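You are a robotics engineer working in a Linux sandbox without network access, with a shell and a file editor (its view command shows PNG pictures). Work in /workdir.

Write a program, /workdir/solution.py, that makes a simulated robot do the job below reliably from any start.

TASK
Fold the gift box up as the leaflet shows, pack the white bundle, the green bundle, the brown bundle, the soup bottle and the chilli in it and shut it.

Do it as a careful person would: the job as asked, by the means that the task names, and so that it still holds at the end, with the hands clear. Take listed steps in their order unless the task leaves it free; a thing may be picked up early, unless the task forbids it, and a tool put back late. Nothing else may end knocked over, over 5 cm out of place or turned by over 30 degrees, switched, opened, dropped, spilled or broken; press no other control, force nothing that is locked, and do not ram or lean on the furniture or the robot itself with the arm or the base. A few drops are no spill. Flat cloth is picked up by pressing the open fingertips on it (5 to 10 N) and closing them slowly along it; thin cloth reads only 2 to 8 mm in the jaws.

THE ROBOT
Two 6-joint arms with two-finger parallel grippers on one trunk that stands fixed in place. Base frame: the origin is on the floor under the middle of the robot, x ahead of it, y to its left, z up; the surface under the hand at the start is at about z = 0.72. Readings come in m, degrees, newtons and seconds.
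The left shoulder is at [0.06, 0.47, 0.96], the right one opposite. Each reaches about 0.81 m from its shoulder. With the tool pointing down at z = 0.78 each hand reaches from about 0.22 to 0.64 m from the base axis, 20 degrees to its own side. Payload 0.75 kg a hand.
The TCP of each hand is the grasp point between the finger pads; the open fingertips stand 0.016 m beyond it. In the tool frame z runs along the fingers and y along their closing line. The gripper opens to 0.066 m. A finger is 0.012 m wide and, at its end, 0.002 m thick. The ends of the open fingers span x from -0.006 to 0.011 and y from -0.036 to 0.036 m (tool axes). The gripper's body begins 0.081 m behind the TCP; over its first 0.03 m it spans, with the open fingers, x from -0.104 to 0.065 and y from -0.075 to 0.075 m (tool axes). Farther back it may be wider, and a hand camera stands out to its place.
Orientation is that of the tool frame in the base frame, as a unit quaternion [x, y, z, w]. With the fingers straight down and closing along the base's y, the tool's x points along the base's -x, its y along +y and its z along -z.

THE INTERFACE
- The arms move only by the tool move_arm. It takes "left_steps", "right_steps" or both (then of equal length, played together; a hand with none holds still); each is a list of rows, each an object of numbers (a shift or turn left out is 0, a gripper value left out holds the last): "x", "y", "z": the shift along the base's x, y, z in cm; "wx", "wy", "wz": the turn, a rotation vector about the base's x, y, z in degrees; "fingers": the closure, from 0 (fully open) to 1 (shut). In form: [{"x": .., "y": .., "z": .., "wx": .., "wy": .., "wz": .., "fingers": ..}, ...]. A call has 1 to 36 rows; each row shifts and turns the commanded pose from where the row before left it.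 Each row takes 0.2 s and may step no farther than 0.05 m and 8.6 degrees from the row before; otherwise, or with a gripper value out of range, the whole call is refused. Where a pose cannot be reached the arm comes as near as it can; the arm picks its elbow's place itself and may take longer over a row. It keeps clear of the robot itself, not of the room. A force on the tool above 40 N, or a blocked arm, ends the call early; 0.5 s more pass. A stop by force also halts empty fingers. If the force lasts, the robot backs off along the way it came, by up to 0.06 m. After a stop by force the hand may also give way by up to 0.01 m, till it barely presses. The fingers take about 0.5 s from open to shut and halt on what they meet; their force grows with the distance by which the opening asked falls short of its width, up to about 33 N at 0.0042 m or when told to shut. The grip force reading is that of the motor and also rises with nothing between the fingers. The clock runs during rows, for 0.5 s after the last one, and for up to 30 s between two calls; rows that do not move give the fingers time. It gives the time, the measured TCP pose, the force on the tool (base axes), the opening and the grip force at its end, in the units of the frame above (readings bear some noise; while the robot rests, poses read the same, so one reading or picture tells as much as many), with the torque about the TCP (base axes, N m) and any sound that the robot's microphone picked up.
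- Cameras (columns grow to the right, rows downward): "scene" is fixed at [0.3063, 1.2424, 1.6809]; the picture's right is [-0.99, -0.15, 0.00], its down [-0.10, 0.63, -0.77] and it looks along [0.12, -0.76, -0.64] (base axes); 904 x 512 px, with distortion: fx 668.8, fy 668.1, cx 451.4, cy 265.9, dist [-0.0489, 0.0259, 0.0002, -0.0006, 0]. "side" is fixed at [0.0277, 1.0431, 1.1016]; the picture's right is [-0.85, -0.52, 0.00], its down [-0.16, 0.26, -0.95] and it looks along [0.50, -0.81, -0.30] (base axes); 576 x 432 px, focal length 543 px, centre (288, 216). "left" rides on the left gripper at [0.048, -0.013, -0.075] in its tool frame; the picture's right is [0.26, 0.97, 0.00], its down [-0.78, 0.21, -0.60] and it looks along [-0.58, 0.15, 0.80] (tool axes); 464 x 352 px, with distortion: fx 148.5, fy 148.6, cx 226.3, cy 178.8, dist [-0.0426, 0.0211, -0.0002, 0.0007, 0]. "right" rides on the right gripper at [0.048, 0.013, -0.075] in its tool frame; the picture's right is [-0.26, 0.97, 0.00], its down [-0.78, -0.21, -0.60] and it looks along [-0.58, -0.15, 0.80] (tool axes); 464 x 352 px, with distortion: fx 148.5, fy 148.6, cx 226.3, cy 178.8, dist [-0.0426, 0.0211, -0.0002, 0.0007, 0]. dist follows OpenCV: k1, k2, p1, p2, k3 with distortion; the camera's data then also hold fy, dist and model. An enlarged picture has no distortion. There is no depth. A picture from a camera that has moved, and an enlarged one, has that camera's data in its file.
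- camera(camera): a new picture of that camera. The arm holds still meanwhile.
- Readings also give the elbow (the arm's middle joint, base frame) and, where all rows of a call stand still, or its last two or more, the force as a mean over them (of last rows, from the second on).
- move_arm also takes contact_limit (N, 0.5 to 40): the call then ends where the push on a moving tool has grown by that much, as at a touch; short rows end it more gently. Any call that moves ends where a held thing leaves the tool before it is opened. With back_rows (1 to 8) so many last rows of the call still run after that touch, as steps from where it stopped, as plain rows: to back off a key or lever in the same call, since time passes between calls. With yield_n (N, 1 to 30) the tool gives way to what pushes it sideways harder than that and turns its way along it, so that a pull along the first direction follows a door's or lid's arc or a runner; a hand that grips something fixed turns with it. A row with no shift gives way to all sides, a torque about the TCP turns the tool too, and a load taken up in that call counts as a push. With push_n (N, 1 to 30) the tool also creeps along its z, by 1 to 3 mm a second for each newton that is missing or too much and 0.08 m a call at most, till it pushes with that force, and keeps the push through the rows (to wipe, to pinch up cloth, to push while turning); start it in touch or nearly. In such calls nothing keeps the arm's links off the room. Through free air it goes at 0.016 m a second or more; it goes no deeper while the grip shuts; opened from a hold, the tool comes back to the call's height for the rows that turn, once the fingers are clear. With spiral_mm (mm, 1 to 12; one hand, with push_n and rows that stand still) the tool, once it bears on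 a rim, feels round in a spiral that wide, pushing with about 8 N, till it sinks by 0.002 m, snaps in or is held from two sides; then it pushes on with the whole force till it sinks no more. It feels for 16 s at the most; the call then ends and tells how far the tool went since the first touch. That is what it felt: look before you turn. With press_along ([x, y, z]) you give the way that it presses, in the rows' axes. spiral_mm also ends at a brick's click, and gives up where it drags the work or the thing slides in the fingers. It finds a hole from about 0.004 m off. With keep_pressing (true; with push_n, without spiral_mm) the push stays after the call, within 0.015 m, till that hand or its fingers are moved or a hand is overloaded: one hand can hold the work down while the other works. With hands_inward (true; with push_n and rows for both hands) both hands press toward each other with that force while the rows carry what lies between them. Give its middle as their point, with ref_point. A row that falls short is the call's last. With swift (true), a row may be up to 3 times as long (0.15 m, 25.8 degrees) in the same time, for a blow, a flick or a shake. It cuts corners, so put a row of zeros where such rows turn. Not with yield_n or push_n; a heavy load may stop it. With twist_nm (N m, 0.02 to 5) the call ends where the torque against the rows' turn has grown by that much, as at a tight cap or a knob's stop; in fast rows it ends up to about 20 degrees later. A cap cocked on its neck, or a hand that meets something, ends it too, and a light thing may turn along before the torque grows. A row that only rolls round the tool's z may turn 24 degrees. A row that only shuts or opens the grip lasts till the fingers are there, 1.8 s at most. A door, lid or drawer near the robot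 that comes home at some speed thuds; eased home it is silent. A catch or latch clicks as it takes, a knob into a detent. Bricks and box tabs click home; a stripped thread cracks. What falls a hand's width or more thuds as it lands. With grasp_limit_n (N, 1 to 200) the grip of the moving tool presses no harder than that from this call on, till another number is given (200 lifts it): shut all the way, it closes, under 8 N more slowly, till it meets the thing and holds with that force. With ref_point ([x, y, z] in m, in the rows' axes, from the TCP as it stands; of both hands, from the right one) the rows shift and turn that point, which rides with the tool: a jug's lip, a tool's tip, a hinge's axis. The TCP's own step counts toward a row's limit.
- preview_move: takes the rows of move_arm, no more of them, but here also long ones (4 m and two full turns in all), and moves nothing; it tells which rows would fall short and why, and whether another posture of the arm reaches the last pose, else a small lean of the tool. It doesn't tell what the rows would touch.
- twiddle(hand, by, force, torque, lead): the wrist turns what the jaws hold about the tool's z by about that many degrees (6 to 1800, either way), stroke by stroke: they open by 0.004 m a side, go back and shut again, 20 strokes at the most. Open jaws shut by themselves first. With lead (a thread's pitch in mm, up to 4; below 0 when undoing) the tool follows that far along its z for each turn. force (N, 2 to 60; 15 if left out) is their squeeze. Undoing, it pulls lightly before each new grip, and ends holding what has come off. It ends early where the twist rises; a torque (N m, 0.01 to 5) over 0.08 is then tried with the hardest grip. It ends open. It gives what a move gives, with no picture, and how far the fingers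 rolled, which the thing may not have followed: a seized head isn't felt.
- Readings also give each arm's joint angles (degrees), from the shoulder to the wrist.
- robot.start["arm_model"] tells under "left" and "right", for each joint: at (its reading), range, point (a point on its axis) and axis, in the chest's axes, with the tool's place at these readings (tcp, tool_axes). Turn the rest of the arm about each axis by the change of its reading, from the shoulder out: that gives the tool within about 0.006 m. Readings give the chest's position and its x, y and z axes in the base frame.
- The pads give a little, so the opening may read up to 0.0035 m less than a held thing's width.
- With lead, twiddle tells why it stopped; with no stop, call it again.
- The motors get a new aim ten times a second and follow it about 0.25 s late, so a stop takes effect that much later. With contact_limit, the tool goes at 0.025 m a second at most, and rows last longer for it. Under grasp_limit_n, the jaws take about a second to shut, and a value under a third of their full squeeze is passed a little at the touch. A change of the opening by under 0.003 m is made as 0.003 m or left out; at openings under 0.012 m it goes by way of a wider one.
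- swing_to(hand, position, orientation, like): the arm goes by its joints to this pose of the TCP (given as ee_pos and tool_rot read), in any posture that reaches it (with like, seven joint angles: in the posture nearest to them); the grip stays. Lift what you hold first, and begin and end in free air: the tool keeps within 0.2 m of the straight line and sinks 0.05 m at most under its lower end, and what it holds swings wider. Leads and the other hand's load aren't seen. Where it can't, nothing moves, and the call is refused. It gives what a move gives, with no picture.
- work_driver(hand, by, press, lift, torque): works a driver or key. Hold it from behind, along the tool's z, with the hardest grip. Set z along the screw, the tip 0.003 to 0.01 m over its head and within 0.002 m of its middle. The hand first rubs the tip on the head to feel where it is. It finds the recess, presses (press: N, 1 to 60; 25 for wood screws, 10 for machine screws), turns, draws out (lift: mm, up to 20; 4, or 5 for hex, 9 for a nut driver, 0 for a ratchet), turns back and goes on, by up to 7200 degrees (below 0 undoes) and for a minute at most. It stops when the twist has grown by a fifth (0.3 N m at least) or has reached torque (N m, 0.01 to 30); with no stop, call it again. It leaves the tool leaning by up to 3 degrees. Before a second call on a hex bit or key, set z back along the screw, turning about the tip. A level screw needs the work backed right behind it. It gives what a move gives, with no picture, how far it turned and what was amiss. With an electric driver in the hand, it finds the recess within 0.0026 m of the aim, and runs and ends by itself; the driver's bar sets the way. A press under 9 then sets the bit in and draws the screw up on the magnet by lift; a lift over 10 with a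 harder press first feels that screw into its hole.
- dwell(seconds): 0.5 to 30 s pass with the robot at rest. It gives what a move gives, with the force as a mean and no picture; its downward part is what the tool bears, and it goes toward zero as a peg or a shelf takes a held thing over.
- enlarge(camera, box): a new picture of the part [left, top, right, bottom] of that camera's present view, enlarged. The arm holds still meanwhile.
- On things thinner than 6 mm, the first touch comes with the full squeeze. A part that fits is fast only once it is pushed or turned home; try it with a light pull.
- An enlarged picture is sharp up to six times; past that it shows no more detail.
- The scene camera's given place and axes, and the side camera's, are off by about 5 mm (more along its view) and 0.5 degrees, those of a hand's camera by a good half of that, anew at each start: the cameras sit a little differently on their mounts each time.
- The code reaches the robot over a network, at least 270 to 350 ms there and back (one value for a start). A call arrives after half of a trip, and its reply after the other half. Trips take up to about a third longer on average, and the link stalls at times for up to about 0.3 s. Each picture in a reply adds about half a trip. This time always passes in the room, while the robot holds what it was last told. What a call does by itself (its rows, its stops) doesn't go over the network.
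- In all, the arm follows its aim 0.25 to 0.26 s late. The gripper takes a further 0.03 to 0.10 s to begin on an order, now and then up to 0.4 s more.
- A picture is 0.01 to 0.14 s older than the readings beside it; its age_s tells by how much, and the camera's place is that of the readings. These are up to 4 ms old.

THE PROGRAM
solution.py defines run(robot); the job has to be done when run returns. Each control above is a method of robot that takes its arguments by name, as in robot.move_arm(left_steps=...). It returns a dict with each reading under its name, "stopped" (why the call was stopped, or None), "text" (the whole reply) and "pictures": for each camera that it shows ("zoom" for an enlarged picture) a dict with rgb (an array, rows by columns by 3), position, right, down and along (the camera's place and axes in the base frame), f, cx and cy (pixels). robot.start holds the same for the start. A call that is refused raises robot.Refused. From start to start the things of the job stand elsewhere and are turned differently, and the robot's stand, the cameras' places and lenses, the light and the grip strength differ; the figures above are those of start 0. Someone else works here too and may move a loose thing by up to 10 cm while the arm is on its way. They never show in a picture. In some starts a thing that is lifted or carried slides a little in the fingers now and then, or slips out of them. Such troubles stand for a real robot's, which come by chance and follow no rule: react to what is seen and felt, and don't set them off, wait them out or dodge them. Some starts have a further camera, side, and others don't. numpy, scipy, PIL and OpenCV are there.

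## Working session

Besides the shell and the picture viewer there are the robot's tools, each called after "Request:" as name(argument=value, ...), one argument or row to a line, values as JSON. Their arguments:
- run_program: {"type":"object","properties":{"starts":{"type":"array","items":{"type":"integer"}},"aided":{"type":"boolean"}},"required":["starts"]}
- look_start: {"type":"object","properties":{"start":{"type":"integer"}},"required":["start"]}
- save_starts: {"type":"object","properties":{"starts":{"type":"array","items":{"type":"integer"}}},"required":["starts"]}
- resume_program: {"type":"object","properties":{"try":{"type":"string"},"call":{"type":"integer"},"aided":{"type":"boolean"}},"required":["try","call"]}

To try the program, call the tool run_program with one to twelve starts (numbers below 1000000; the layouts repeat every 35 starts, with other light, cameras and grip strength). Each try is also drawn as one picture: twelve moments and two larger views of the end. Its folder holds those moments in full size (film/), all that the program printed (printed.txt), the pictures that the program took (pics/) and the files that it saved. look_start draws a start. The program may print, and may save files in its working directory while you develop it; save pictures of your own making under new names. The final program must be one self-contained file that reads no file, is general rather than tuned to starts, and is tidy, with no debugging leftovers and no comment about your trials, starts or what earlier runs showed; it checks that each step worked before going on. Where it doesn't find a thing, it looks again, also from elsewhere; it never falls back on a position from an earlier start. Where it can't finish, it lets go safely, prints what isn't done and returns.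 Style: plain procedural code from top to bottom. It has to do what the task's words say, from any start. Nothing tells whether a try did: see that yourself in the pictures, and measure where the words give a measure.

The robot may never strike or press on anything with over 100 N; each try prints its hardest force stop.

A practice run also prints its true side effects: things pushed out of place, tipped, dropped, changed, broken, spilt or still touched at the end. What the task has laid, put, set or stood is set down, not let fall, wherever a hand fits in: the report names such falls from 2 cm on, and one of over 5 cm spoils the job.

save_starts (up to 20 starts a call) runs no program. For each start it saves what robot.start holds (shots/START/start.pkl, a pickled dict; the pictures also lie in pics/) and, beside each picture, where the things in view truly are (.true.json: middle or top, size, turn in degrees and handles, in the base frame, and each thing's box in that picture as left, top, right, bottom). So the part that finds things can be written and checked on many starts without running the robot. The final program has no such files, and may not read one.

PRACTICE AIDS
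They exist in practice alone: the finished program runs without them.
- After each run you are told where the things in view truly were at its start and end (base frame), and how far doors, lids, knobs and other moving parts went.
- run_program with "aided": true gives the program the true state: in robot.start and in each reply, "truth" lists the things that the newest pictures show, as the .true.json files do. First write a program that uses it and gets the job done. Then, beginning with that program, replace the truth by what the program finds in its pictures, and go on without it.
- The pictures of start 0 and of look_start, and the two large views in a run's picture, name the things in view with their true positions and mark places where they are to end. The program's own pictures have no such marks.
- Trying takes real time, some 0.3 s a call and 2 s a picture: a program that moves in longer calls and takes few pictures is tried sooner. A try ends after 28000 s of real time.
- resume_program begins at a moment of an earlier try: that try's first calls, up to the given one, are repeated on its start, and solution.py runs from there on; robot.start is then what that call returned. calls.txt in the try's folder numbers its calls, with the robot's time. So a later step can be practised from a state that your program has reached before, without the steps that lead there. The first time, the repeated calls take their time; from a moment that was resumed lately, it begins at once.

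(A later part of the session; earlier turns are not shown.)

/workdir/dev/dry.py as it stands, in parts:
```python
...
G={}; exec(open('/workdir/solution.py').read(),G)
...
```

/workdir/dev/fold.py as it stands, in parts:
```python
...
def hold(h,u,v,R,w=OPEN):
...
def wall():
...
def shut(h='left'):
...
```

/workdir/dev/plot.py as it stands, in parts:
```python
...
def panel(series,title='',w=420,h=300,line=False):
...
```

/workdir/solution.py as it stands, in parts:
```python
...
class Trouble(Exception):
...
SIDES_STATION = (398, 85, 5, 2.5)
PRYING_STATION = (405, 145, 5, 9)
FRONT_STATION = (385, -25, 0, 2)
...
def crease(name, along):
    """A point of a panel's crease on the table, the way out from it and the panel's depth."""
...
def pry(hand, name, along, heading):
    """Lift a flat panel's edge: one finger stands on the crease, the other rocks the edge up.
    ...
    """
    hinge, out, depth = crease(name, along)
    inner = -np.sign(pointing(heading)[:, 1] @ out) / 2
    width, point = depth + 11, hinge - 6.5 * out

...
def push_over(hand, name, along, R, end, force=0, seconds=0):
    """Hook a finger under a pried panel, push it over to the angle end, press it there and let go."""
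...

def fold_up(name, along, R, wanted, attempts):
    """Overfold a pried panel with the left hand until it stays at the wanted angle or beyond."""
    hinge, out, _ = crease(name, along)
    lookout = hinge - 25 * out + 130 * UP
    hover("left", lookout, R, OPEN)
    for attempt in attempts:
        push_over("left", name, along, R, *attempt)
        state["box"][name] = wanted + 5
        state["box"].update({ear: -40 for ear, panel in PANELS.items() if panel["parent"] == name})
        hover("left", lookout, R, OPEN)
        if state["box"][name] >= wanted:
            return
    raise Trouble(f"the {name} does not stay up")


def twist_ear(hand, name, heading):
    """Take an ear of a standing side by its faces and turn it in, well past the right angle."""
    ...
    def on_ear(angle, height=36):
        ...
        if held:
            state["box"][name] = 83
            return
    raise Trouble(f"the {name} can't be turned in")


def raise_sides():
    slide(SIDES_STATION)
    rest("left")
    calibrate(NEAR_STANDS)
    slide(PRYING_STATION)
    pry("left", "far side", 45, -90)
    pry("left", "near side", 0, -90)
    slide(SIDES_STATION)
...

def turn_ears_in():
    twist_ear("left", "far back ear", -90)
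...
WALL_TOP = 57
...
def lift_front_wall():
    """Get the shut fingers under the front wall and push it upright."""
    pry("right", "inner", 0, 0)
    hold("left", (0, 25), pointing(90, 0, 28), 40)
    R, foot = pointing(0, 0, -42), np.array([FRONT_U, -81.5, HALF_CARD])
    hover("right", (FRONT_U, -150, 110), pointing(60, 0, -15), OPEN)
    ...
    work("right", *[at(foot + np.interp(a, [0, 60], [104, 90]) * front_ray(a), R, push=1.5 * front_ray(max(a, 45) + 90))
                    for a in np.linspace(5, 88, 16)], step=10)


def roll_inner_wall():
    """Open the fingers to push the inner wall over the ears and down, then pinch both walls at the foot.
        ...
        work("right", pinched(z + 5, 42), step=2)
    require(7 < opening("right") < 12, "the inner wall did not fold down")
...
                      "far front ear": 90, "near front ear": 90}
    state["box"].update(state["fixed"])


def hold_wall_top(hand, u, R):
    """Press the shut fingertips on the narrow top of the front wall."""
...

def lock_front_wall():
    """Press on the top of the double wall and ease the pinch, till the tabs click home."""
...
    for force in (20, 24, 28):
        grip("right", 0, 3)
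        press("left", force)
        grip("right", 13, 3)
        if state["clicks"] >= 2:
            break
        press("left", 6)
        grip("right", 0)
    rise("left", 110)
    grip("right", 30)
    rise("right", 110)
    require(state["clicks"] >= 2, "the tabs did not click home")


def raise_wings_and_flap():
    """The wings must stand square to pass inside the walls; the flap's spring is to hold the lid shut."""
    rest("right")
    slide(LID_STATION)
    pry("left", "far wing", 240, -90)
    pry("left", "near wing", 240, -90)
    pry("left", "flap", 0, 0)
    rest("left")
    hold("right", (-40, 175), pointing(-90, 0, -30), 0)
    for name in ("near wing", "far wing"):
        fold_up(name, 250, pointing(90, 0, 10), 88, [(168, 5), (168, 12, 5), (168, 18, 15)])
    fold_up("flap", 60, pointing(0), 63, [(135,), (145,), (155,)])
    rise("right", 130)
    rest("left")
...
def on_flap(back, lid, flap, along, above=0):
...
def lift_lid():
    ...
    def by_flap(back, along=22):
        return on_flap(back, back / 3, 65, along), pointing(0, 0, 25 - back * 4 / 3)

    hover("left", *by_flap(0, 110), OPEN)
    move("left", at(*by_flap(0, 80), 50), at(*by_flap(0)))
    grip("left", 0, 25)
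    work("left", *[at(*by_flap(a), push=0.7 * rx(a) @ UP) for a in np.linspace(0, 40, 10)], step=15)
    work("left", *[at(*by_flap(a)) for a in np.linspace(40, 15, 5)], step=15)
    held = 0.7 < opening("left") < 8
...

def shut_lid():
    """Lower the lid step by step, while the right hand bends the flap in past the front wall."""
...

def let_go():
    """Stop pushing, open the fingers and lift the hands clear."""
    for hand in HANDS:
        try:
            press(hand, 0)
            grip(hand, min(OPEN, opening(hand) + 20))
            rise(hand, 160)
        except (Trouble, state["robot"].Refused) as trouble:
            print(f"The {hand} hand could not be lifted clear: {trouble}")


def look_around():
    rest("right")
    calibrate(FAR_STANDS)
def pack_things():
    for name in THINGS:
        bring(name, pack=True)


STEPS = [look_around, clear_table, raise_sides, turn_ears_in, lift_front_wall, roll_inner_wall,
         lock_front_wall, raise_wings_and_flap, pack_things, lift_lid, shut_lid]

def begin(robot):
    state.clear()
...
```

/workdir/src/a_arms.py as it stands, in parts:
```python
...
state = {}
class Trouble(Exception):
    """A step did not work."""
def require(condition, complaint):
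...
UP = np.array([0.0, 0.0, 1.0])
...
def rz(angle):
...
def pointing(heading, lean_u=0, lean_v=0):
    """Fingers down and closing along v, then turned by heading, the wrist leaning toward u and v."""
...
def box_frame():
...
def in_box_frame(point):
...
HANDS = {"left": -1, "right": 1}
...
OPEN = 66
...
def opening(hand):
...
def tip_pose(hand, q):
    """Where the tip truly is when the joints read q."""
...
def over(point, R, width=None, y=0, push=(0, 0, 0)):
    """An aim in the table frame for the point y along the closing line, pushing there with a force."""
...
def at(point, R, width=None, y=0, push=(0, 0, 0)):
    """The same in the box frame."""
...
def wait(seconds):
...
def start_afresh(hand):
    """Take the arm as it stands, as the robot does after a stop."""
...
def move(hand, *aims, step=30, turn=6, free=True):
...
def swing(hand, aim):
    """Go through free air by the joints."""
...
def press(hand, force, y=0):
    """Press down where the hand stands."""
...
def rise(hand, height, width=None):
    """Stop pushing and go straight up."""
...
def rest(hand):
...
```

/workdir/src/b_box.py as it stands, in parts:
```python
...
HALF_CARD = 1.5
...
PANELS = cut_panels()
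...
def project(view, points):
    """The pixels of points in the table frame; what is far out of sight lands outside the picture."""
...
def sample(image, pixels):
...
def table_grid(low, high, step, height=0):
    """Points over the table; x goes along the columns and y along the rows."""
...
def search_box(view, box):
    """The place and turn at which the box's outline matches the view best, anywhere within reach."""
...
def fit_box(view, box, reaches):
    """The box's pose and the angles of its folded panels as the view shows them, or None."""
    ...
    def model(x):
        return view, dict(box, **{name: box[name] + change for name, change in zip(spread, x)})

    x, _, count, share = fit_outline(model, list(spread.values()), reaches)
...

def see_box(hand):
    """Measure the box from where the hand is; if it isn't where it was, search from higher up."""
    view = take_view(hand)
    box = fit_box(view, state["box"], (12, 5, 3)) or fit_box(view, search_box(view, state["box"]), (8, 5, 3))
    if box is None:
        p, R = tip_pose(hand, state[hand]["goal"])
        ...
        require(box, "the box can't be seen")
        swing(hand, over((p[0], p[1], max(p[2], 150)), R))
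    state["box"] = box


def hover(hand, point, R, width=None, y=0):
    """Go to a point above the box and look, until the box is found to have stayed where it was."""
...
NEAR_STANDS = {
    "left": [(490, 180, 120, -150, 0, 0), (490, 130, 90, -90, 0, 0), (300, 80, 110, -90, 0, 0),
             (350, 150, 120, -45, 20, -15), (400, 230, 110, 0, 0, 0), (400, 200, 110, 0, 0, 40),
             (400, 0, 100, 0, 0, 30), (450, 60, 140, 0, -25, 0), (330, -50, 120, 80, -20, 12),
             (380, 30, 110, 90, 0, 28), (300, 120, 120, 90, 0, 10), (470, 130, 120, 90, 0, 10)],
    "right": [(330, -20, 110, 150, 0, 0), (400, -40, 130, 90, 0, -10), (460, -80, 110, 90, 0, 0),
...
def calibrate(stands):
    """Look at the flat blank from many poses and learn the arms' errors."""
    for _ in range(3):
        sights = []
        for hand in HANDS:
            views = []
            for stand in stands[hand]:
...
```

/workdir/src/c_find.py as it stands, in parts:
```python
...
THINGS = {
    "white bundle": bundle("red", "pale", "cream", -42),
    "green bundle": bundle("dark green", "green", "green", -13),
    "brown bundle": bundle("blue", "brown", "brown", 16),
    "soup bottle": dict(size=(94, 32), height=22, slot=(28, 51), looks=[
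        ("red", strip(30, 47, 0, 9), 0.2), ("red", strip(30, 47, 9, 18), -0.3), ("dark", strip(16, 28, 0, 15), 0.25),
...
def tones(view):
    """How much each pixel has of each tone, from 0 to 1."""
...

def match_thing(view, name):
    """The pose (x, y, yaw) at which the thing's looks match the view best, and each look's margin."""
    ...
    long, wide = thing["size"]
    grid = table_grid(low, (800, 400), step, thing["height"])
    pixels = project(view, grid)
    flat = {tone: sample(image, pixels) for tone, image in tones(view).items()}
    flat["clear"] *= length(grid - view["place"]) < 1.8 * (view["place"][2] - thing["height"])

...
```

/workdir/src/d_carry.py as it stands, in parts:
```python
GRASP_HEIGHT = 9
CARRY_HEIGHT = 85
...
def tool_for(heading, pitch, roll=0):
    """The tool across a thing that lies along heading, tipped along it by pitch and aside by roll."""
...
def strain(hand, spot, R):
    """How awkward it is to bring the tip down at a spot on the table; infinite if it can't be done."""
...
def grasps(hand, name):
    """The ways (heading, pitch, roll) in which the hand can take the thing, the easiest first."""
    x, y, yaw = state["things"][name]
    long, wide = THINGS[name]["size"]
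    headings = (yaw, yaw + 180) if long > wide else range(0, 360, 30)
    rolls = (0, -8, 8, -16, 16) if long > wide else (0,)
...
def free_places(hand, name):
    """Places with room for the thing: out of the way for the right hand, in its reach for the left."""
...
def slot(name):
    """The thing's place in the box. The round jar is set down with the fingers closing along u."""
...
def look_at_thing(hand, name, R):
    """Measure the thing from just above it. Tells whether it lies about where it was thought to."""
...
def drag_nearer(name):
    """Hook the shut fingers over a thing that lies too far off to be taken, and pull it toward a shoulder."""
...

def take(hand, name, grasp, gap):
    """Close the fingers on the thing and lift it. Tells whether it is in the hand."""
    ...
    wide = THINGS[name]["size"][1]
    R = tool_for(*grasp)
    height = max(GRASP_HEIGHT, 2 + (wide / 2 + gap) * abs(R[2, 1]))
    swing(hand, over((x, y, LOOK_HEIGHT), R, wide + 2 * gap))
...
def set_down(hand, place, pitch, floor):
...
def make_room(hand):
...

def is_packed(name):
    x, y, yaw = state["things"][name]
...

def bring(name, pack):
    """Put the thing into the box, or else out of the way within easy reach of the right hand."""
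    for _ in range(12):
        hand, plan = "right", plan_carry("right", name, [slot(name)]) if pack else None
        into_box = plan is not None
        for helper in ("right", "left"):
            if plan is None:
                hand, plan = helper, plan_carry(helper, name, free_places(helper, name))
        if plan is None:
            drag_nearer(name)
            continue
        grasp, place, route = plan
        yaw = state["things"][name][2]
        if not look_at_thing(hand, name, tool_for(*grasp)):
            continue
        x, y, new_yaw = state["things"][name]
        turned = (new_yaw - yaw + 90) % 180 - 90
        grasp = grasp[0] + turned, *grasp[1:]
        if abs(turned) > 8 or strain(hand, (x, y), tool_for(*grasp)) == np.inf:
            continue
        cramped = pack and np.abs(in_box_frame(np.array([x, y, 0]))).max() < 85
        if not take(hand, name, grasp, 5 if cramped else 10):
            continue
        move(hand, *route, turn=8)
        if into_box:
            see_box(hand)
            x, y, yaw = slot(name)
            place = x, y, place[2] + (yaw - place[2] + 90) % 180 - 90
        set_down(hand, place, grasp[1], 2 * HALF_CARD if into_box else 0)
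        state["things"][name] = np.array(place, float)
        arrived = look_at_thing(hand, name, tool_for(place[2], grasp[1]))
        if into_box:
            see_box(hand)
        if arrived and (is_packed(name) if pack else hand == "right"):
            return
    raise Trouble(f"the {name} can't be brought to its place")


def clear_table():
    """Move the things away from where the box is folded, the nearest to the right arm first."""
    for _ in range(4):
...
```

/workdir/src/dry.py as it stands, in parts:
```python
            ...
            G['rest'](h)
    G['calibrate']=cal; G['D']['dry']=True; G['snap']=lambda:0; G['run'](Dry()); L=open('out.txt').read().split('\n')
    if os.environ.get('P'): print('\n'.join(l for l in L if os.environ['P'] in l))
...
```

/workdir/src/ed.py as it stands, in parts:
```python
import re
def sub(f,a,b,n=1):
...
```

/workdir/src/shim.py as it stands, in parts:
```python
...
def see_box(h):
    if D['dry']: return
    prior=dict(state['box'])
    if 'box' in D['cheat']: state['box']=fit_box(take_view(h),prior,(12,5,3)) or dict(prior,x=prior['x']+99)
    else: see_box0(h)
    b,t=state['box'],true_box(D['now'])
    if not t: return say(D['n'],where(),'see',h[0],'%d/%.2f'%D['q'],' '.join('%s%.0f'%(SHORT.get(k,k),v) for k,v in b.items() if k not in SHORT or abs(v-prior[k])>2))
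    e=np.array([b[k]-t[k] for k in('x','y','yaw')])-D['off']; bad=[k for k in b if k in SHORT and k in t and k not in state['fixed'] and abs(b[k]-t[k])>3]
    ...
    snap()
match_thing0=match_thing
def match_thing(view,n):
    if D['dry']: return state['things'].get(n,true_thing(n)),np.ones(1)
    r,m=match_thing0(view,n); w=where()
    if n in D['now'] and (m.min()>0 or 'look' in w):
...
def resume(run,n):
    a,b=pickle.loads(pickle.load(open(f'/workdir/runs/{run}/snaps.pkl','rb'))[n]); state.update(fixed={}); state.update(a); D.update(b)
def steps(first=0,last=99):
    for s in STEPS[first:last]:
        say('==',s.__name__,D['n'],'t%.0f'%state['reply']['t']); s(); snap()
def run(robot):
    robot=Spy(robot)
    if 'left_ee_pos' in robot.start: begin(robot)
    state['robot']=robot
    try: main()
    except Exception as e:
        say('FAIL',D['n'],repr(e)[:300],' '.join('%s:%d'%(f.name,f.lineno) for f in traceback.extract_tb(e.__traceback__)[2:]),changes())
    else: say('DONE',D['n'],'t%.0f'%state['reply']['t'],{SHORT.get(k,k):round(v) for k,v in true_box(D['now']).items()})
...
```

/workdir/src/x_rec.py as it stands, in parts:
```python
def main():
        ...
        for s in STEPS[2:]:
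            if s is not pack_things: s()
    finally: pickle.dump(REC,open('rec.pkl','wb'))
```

View /workdir/tmp/leaf.png

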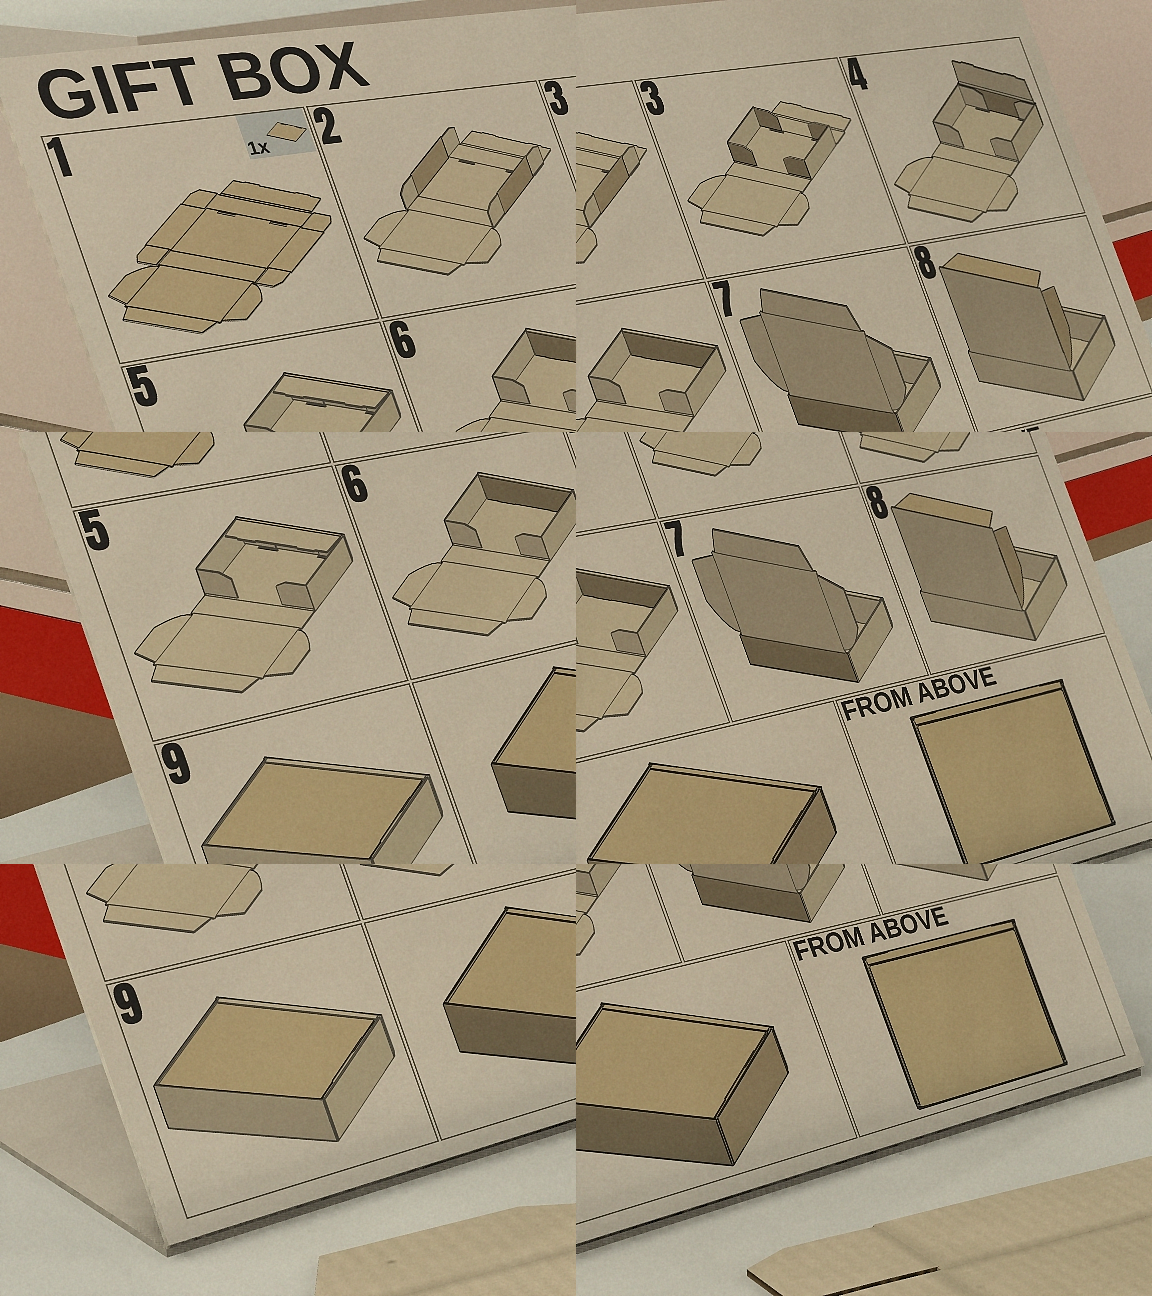

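```bash
cd /workdir/src && python3 - <<'EOF'
from ed import *
# things: held offset
sub(C,'def match_thing(view, name):','def match_thing(view, name, lifted=0):')
sub(C,'step, thing["height"])','step, thing["height"] + lifted)')
sub(C,'- thing["height"])','- grid[..., 2])')
func(D,'is_packed','''
def is_packed(name, slack):
    x, y, yaw = state["things"][name]
    long, wide = THINGS[name]["size"]
    u, v = (in_box_frame(np.array([x, y, 0]))[:2] - THINGS[name]["slot"]) / slack
    askew = abs((yaw - state["box"]["yaw"] + 90) % 180 - 90)
    return abs(u) < 6 and -14 < v < 7 and (long == wide or askew < 7 * slack)


def aim_into_box(name, heading):
    """Look at the box and at how the thing sits in the fingers. Gives the hand's place (x, y, heading)."""
    view = see_box("right")
    x, y, yaw = slot(name)
    pose, margins = match_thing(view, name, CARRY_HEIGHT - GRASP_HEIGHT)
    tip, R = tip_pose("right", view["joints"])
    slid = (pose[:2] - tip[:2]) @ rz(heading)[:2, 0]
    if margins[0] > 0 and 5 < abs(slid) < THINGS[name]["size"][0] / 2:
        x, y = (x, y) - slid * rz(heading)[:2, 0]
    return x, y, heading + (yaw - heading + 90) % 180 - 90
''')
func(D,'bring','''
def bring(name, pack):
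    """Put the thing into the box, or else out of the way within easy reach of the right hand."""
    for slack in np.linspace(1, 2, 12):
        if pack and is_packed(name, slack):
            return
        hand, plan = "right", plan_carry("right", name, [slot(name)]) if pack else None
        into_box = plan is not None
        for helper in ("right", "left"):
            if plan is None:
                hand, plan = helper, plan_carry(helper, name, free_places(helper, name))
        if plan is None:
            drag_nearer(name)
            continue
        (heading, pitch, roll), place, route = plan
        yaw = state["things"][name][2]
        if not look_at_thing(hand, name, tool_for(heading, pitch, roll)):
            continue
        x, y, new_yaw = state["things"][name]
        turned = (new_yaw - yaw + 90) % 180 - 90
        R = tool_for(heading + turned, pitch, roll)
        cramped = pack and np.abs(in_box_frame(np.array([x, y, 0]))).max() < 85
        if abs(turned) > 8 or strain(hand, (x, y), R) == np.inf or not take(hand, name, R, 5 if cramped else 10):
            continue
        try:
            move(hand, *route, turn=8)
            if into_box:
                place = aim_into_box(name, place[2])
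            set_down(hand, place, pitch, 2 * HALF_CARD if into_box else 0)
        except Trouble:
            rise(hand, CARRY_HEIGHT)
            swing(hand, over((x, y, CARRY_HEIGHT), R))
            set_down(hand, (x, y, heading + turned), pitch, 0)
            raise
        state["things"][name] = np.array(slot(name) if into_box else place, float)
        arrived = look_at_thing(hand, name, tool_for(place[2], pitch))
        if into_box:
            see_box(hand)
        if arrived and not pack and hand == "right":
            return
    raise Trouble(f"the {name} can't be brought to its place")
''')
sub(D,'def take(hand, name, grasp, gap):','def take(hand, name, R, gap):')
sub(D,'''    R = tool_for(*grasp)
    height''','''    height''')
sub(D,'    tip, R = tip_pose("right", view["joints"])\n    slid = (pose[:2] - tip[:2])','    slid = (pose - tip_pose("right", view["joints"])[0])[:2]')
sub(B,'''        swing(hand, over((p[0], p[1], max(p[2], 150)), R))
    state["box"] = box
''','''        swing(hand, over((p[0], p[1], max(p[2], 150)), R))
    state["box"] = box
    return view
''')
sub(B,'''            view = take_view(hand)
            box = fit_box(view, search_box(view, state["box"]), (8, 5, 3))
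            if box:''','''            box = find_box(take_view(hand))
            if box:''')
sub(B,'or fit_box(view, search_box(view, state["box"]), (8, 5, 3))','or find_box(view)')
sub(B,'def see_box(hand):\n    """Measure the box from where the hand is; if it isn\'t where it was, search from higher up."""','''def find_box(view):
    return fit_box(view, search_box(view, state["box"]), (8, 5, 3))


def see_box(hand):
    """Measure the box from where the hand is, else from higher up. Gives the view from where it is."""''')
sub('shim.py',"    if D['dry']: return\n    prior","    if D['dry']: return take_view(h)\n    prior")
sub('shim.py',"""    if 'box' in D['cheat']: state['box']=fit_box(take_view(h),prior,(12,5,3)) or dict(prior,x=prior['x']+99)
    else: see_box0(h)
""","    view=see_box0(h)\n")
sub('shim.py',"if not t: return say(D['n'],where(),'see',h[0],'%d/%.2f'%D['q'],' '.join('%s%.0f'%(SHORT.get(k,k),v) for k,v in b.items() if k not in SHORT or abs(v-prior[k])>2))","snap()\n    if not t: return say(D['n'],where(),'see',h[0],'%d/%.2f'%D['q'],' '.join('%s%.0f'%(SHORT.get(k,k),v) for k,v in b.items() if k not in SHORT or abs(v-prior[k])>2)) or view")
s=open('shim.py').read(); i=s.index("    if 'box' in D['cheat']:\n"); j=s.index("match_thing0=match_thing"); open('shim.py','w').write(s[:i]+"    return view\n"+s[j:])
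sub('shim.py',"def match_thing(view,n):","def match_thing(view,n,lifted=0):")
sub('shim.py',"match_thing0(view,n)","match_thing0(view,n,lifted)")

# folding: repeatable steps
sub(E,'''    """
    hinge, out, depth = crease(name, along)
    inner =''','''    """
    if state["box"].get(name, 0) > 8:
        return
    hinge, out, depth = crease(name, along)
    inner =''')
func(E,'fold_up','''
def fold_up(name, along, R, wanted, attempts):
    """Overfold a pried panel with the left hand until it stays at the wanted angle or beyond."""
    hinge, out, _ = crease(name, along)
    above = hinge - 25 * out + 130 * UP
    hover("left", above, R, OPEN)
    for attempt in attempts:
        if state["box"][name] < wanted:
            push_over("left", name, along, R, *attempt)
            state["box"][name] = wanted + 5
            state["box"].update({ear: -40 for ear, panel in PANELS.items() if panel["parent"] == name})
            hover("left", above, R, OPEN)
    require(state["box"][name] > wanted - 4, f"the {name} does not stay up")
''')
sub(E,'''    for _ in range(3):
        hover(hand, *on_ear(-12, 110), OPEN)''','''    for _ in range(3):
        if state["box"][name] > 60:
            return
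        hover(hand, *on_ear(-12, 110), OPEN)''')
sub(E,'''            state["box"][name] = 83
            return
    raise Trouble(f"the {name} can't be turned in")''','''            state["box"][name] = 83
    require(state["box"][name] > 60, f"the {name} can't be turned in")''')
func(E,'raise_sides','''
def measure_arms():
    slide(SIDES_STATION)
    rest("left")
    calibrate(NEAR_STANDS)


def pry_sides():
    slide(PRYING_STATION)
    pry("left", "far side", 45, -90)
    pry("left", "near side", 0, -90)


def raise_sides_and_back_ears():
    slide(SIDES_STATION)
    rest("left")
    hold("right", (15, -70), pointing(-90, 0, -30), 20)
    for end, along in (("near", 20), ("far", 40)):
        if state["box"].get(end + " back ear", 0) < 60:
            fold_up(end + " side", along, pointing(90, 0, 10), 89, [(140, 20, 15), (142, 21, 30), (144, 21, 30)])
    twist_ear("left", "far back ear", -90)
    twist_ear("left", "near back ear", 90)
    rise("right", 110)
    rest("right")
''')
func(E,'turn_ears_in','''
def turn_front_ears_in():
    slide(FRONT_STATION)
    hold("left", (0, 25), pointing(90, 0, 20), 40)
    twist_ear("right", "far front ear", 90)
    twist_ear("right", "near front ear", -90)
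    rise("left", 130)
''')
sub(E,'''    pry("right", "inner", 0, 0)
    hold("left", (0, 25), pointing(90, 0, 28), 40)
    R, foot''','''    R, foot''')
sub(E,'''                    for a in np.linspace(5, 88, 16)], step=10)
''','''                    for a in np.linspace(5, 88, 16)], step=10)
    state["box"].update(front=50, top=20, inner=20)
''')
sub(E,'''    require(7 < opening("right") < 12, "the inner wall did not fold down")
    state["fixed"] = {"front": 90, "top": 80, "inner": 100, "far side": 90, "near side": 90,
                      "far front ear": 90, "near front ear": 90}
    state["box"].update(state["fixed"])
''','''    require(7 < opening("right") < 12, "the inner wall did not fold down")
''')
func(E,'lock_front_wall','''
def lock_front_wall():
    """Press on the top of the double wall and ease the pinch, till the tabs click home."""
    state["fixed"] = ("front", "top", "inner", "far side", "near side", "far front ear", "near front ear")
    state["box"].update(dict.fromkeys(state["fixed"], 90))
    hold_wall_top("left", -68, pointing(75, -20, 14))
    for force in (20, 24, 28):
        grip("right", 0, 3)
        press("left", force)
        grip("right", 13, 3)
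        if state["clicks"] >= 2:
            break
        press("left", 6)
        grip("right", 0)
    rise("left", 110)
    grip("right", 30)
    rise("right", 110)
    if state["clicks"] < 2:
        state["fixed"] = ()
        state["box"].update(front=55, top=50, inner=55)
        raise Trouble("the tabs did not click home")


def fold_front_wall():
    pry("right", "inner", 0, 0)
    hold("left", (0, 25), pointing(90, 0, 28), 40)
    lift_front_wall()
    roll_inner_wall()
    lock_front_wall()
''')
sub(E,'''63, [(135,), (145,), (155,)])''','''49, [(116,), (125,), (135,)])''')
sub(E,'on_flap(back, back / 3, 65, along), pointing(0, 0, 25 - back * 4 / 3)','on_flap(back, back / 3, 56, along), pointing(0, 0, 34 - back * 4 / 3)')
sub(E,'at(*by_flap(0, 80), 50)','at(*by_flap(0, 80), 42)')
sub(E,'for a in np.linspace(0, 40, 10)], step=15)\n    work("left", *[at(*by_flap(a)) for a in np.linspace(40, 15, 5)]','for a in np.linspace(0, 44, 10)], step=15)\n    work("left", *[at(*by_flap(a)) for a in np.linspace(44, 15, 5)]')
sub(E,'''    rest("left")
    rest("right")
    require(tucked, "the lid's flap did not go in")
''','''    rest("left")
    require(tucked, "the lid's flap did not go in")
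    require(lid_is_down(), "the lid does not stay down")
    rest("right")
''')
sub(E,'def shut_lid():','''def lid_is_down():
    """Whether, seen from the front, the lid's red print begins right behind the front wall."""
    state["fixed"] = tuple(PANELS)[1:]
    state["box"].update(dict.fromkeys(state["fixed"], 90))
    swing("right", at((0, -170, 170), pointing(90, 0, 10), OPEN))
    view = see_box("right")
    axes, origin = box_frame()
    band = origin + table_grid((-70, -58), (70, -52), 2, WALL_TOP) @ axes.T
    return sample(tones(view)["red"], project(view, band)).mean() > 0.3


def shut_lid():''')
func(E,'let_go','''
def let_go():
    """Stop pushing, open the fingers and take the hands away."""
    for hand in HANDS:
        try:
            start_afresh(hand)
            press(hand, 0)
            grip(hand, min(OPEN, opening(hand) + 15))
            rise(hand, 130)
            rest(hand)
        except (Trouble, state["robot"].Refused) as trouble:
            print(f"The {hand} hand could not be taken away: {trouble}.")
''')
s=open(E).read(); i=s.index('STEPS = ['); j=s.index('def begin')
open(E,'w').write(s[:i]+'''# A step that goes wrong is begun again; it leaves out what is done already.
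STEPS = [look_around, clear_table, measure_arms, pry_sides, raise_sides_and_back_ears, clear_table,
         turn_front_ears_in, fold_front_wall, raise_wings_and_flap, pack_things, lift_lid, shut_lid]


'''+s[j:])
func(E,'run','''
def attempt(step):
    """Tells whether the step worked."""
    try:
        step()
    except (Trouble, state["robot"].Refused) as trouble:
        print(f"Trouble: {trouble}.")
        let_go()
        return False
    return True


def run(robot):
    begin(robot)
    for number, step in enumerate(STEPS):
        if not any(attempt(step) for _ in range(3)):
            print("Not done: " + ", ".join(left.__name__.replace("_", " ") for left in STEPS[number:]))
            return
    print("The box is folded, packed and shut.")
''')
sub(E,'for attempt in attempts:','for overfold in overfolds:'); sub(E,'R, *attempt)','R, *overfold)'); sub(E,'wanted, attempts)','wanted, overfolds)')
sub(E,'fixed={}','fixed=()')
sub(D,'''first."""
    for _ in range(4):
        survey''','''first."""
    for _ in range(4):
        make_room("right")
        survey''')
func('shim.py','steps','''
def steps(first=0,last=99):
    for s in STEPS[first:last]:
        def logged():
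            say('==',s.__name__,D['n'],'t%.0f'%state['reply']['t']); snap()
            try: s()
            except Exception as e:
                say('TROUBLE',D['n'],repr(e)[:200],' '.join('%s:%d'%(f.name,f.lineno) for f in traceback.extract_tb(e.__traceback__)[1:] if f.name not in('wrapped','require')),changes()); raise
        assert any(attempt(logged) for _ in range(D.get('tries',3)))
''')
EOF
cat > x_full.py <<'EOF'
def main():
    steps()
    for _ in range(4):
        b=true_box(D['now']); say('end',*['%s%.1f'%(k,b[k]) for k in('back','lid','flap') if k in b]); wait(30)
EOF
python3 - <<'EOF'
from ed import *
sub('dry.py',"G['calibrate']=cal;","G['calibrate']=cal; G['lid_is_down0']=G['lid_is_down']; G['lid_is_down']=lambda:G['lid_is_down0']() or 1;")
sub('x_rec.py',"if s is not pack_things: s()","if s not in(pack_things,clear_table): s()")
EOF
./mk x_rec.py; python3 dry.py 9; python3 marg.py | grep -E "lid|lock|roll"; ./mk x_full.py; P=TROUBLE python3 dry.py 0 1 2 3 6 | cut -c1-150
```

```text
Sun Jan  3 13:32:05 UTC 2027
9 DONE 399 t911 {'x': 399, 'y': 111, 'yaw': 15, 'Fr': 0, 'To': 0, 'In': 0, 'Ba': 0, 'FS': 0, 'FFE': 0, 'NS': 0, 'NBE': 0, 'NFE': 0}
pry_sides slide hold r *4 35 106 83 332 482 26
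pry_sides slide rise r *4 35 106 81 332 482 26
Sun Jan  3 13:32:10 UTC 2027

0 DONE 675 t1499 {'x': 428, 'y': 296, 'yaw': -25, 'Fr': 0, 'To': 0, 'In': 0, 'Ba': 0, 'FS': 0, 'FBE': 0, 'FFE': 0, 'NS': 0, 'NFE': 0}

1 DONE 676 t1492 {'x': 391, 'y': 119, 'yaw': 34, 'Fr': 0, 'To': 0, 'In': 0, 'Ba': 0, 'FS': 0, 'FFE': 0, 'NS': 0, 'NBE': 0, 'NFE': 0}

2 DONE 637 t1411 {'x': 309, 'y': 153, 'yaw': 11, 'Fr': 0, 'To': 0, 'In': 0, 'Ba': 0, 'FS': 0, 'FBE': 0, 'FFE': 0, 'NS': 0, 'NFE': 0}

3 DONE 651 t1437 {'x': 444, 'y': 152, 'yaw': 18, 'Fr': 0, 'To': 0, 'In': 0, 'Ba': 0, 'FS': 0, 'FBE': 0, 'NS': 0, 'NBE': 0, 'NFE': 0}
Trouble: the right arm cannot reach where it has to go.
Trouble: the right arm cannot reach where it has to go.
Trouble: the right arm cannot reach where it has to go.
TROUBLE 589 Trouble('the right arm cannot reach where it has to go') pack_things:1478 bring:1012 set_down:954 move:286 
TROUBLE 616 Trouble('the right arm cannot reach where it has to go') pack_things:1478 bring:1012 set_down:954 move:286 
TROUBLE 643 Trouble('the right arm cannot reach where it has to go') pack_things:1478 bring:1012 set_down:954 move:286 
6 FAIL 651 AssertionError() steps:1612 
```

```bash
cd /workdir/src && python3 - <<'EOF'
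from ed import *
sub(D,'''    for slack in np.linspace(1, 2, 12):
        if pack and is_packed(name, slack):''','''    for tries in range(12):
        if pack and tries and is_packed(name, 1 + tries / 12):''')
sub(D,'''    slid = (pose - tip_pose("right", view["joints"])[0])[:2] @ rz(heading)[:2, 0]
    if margins[0] > 0 and 5 <''','''    slid, aside, _ = (pose - tip_pose("right", view["joints"])[0]) @ rz(heading)
    if margins[0] > 0 and abs(aside) < 8 and 5 <''')
sub(E,'''        bring(name, pack=True)
''','''        if name not in state["packed"]:
            bring(name, pack=True)
            state["packed"].append(name)
''')
sub(E,'things={}, fixed=(),\n                 box','things={}, packed=[],\n                 fixed=(), box')
sub('shim.py',"if D['dry']: return state['things'].get(n,true_thing(n)),np.ones(1)","if D['dry']: return state['things'].get(n,true_thing(n)),np.ones(1)-lifted")
EOF
./mk x_full.py; P=TROUBLE python3 dry.py 4 5 6 7 8 12 14 15 17| cut -c1-50 | grep .
```

```text
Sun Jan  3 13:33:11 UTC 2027
4 DONE 630 t1387 {'x': 382, 'y': 235, 'yaw': 6, 'F
5 DONE 674 t1490 {'x': 365, 'y': 239, 'yaw': -19, 
6 DONE 662 t1456 {'x': 362, 'y': 225, 'yaw': 11, '
7 DONE 651 t1427 {'x': 378, 'y': 171, 'yaw': -6, '
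8 DONE 659 t1470 {'x': 403, 'y': 135, 'yaw': -14, 
12 DONE 653 t1440 {'x': 347, 'y': 157, 'yaw': 0, '
14 DONE 676 t1498 {'x': 360, 'y': 316, 'yaw': 21, 
15 DONE 629 t1391 {'x': 420, 'y': 267, 'yaw': 4, '
17 DONE 657 t1450 {'x': 376, 'y': 231, 'yaw': 26, 
```

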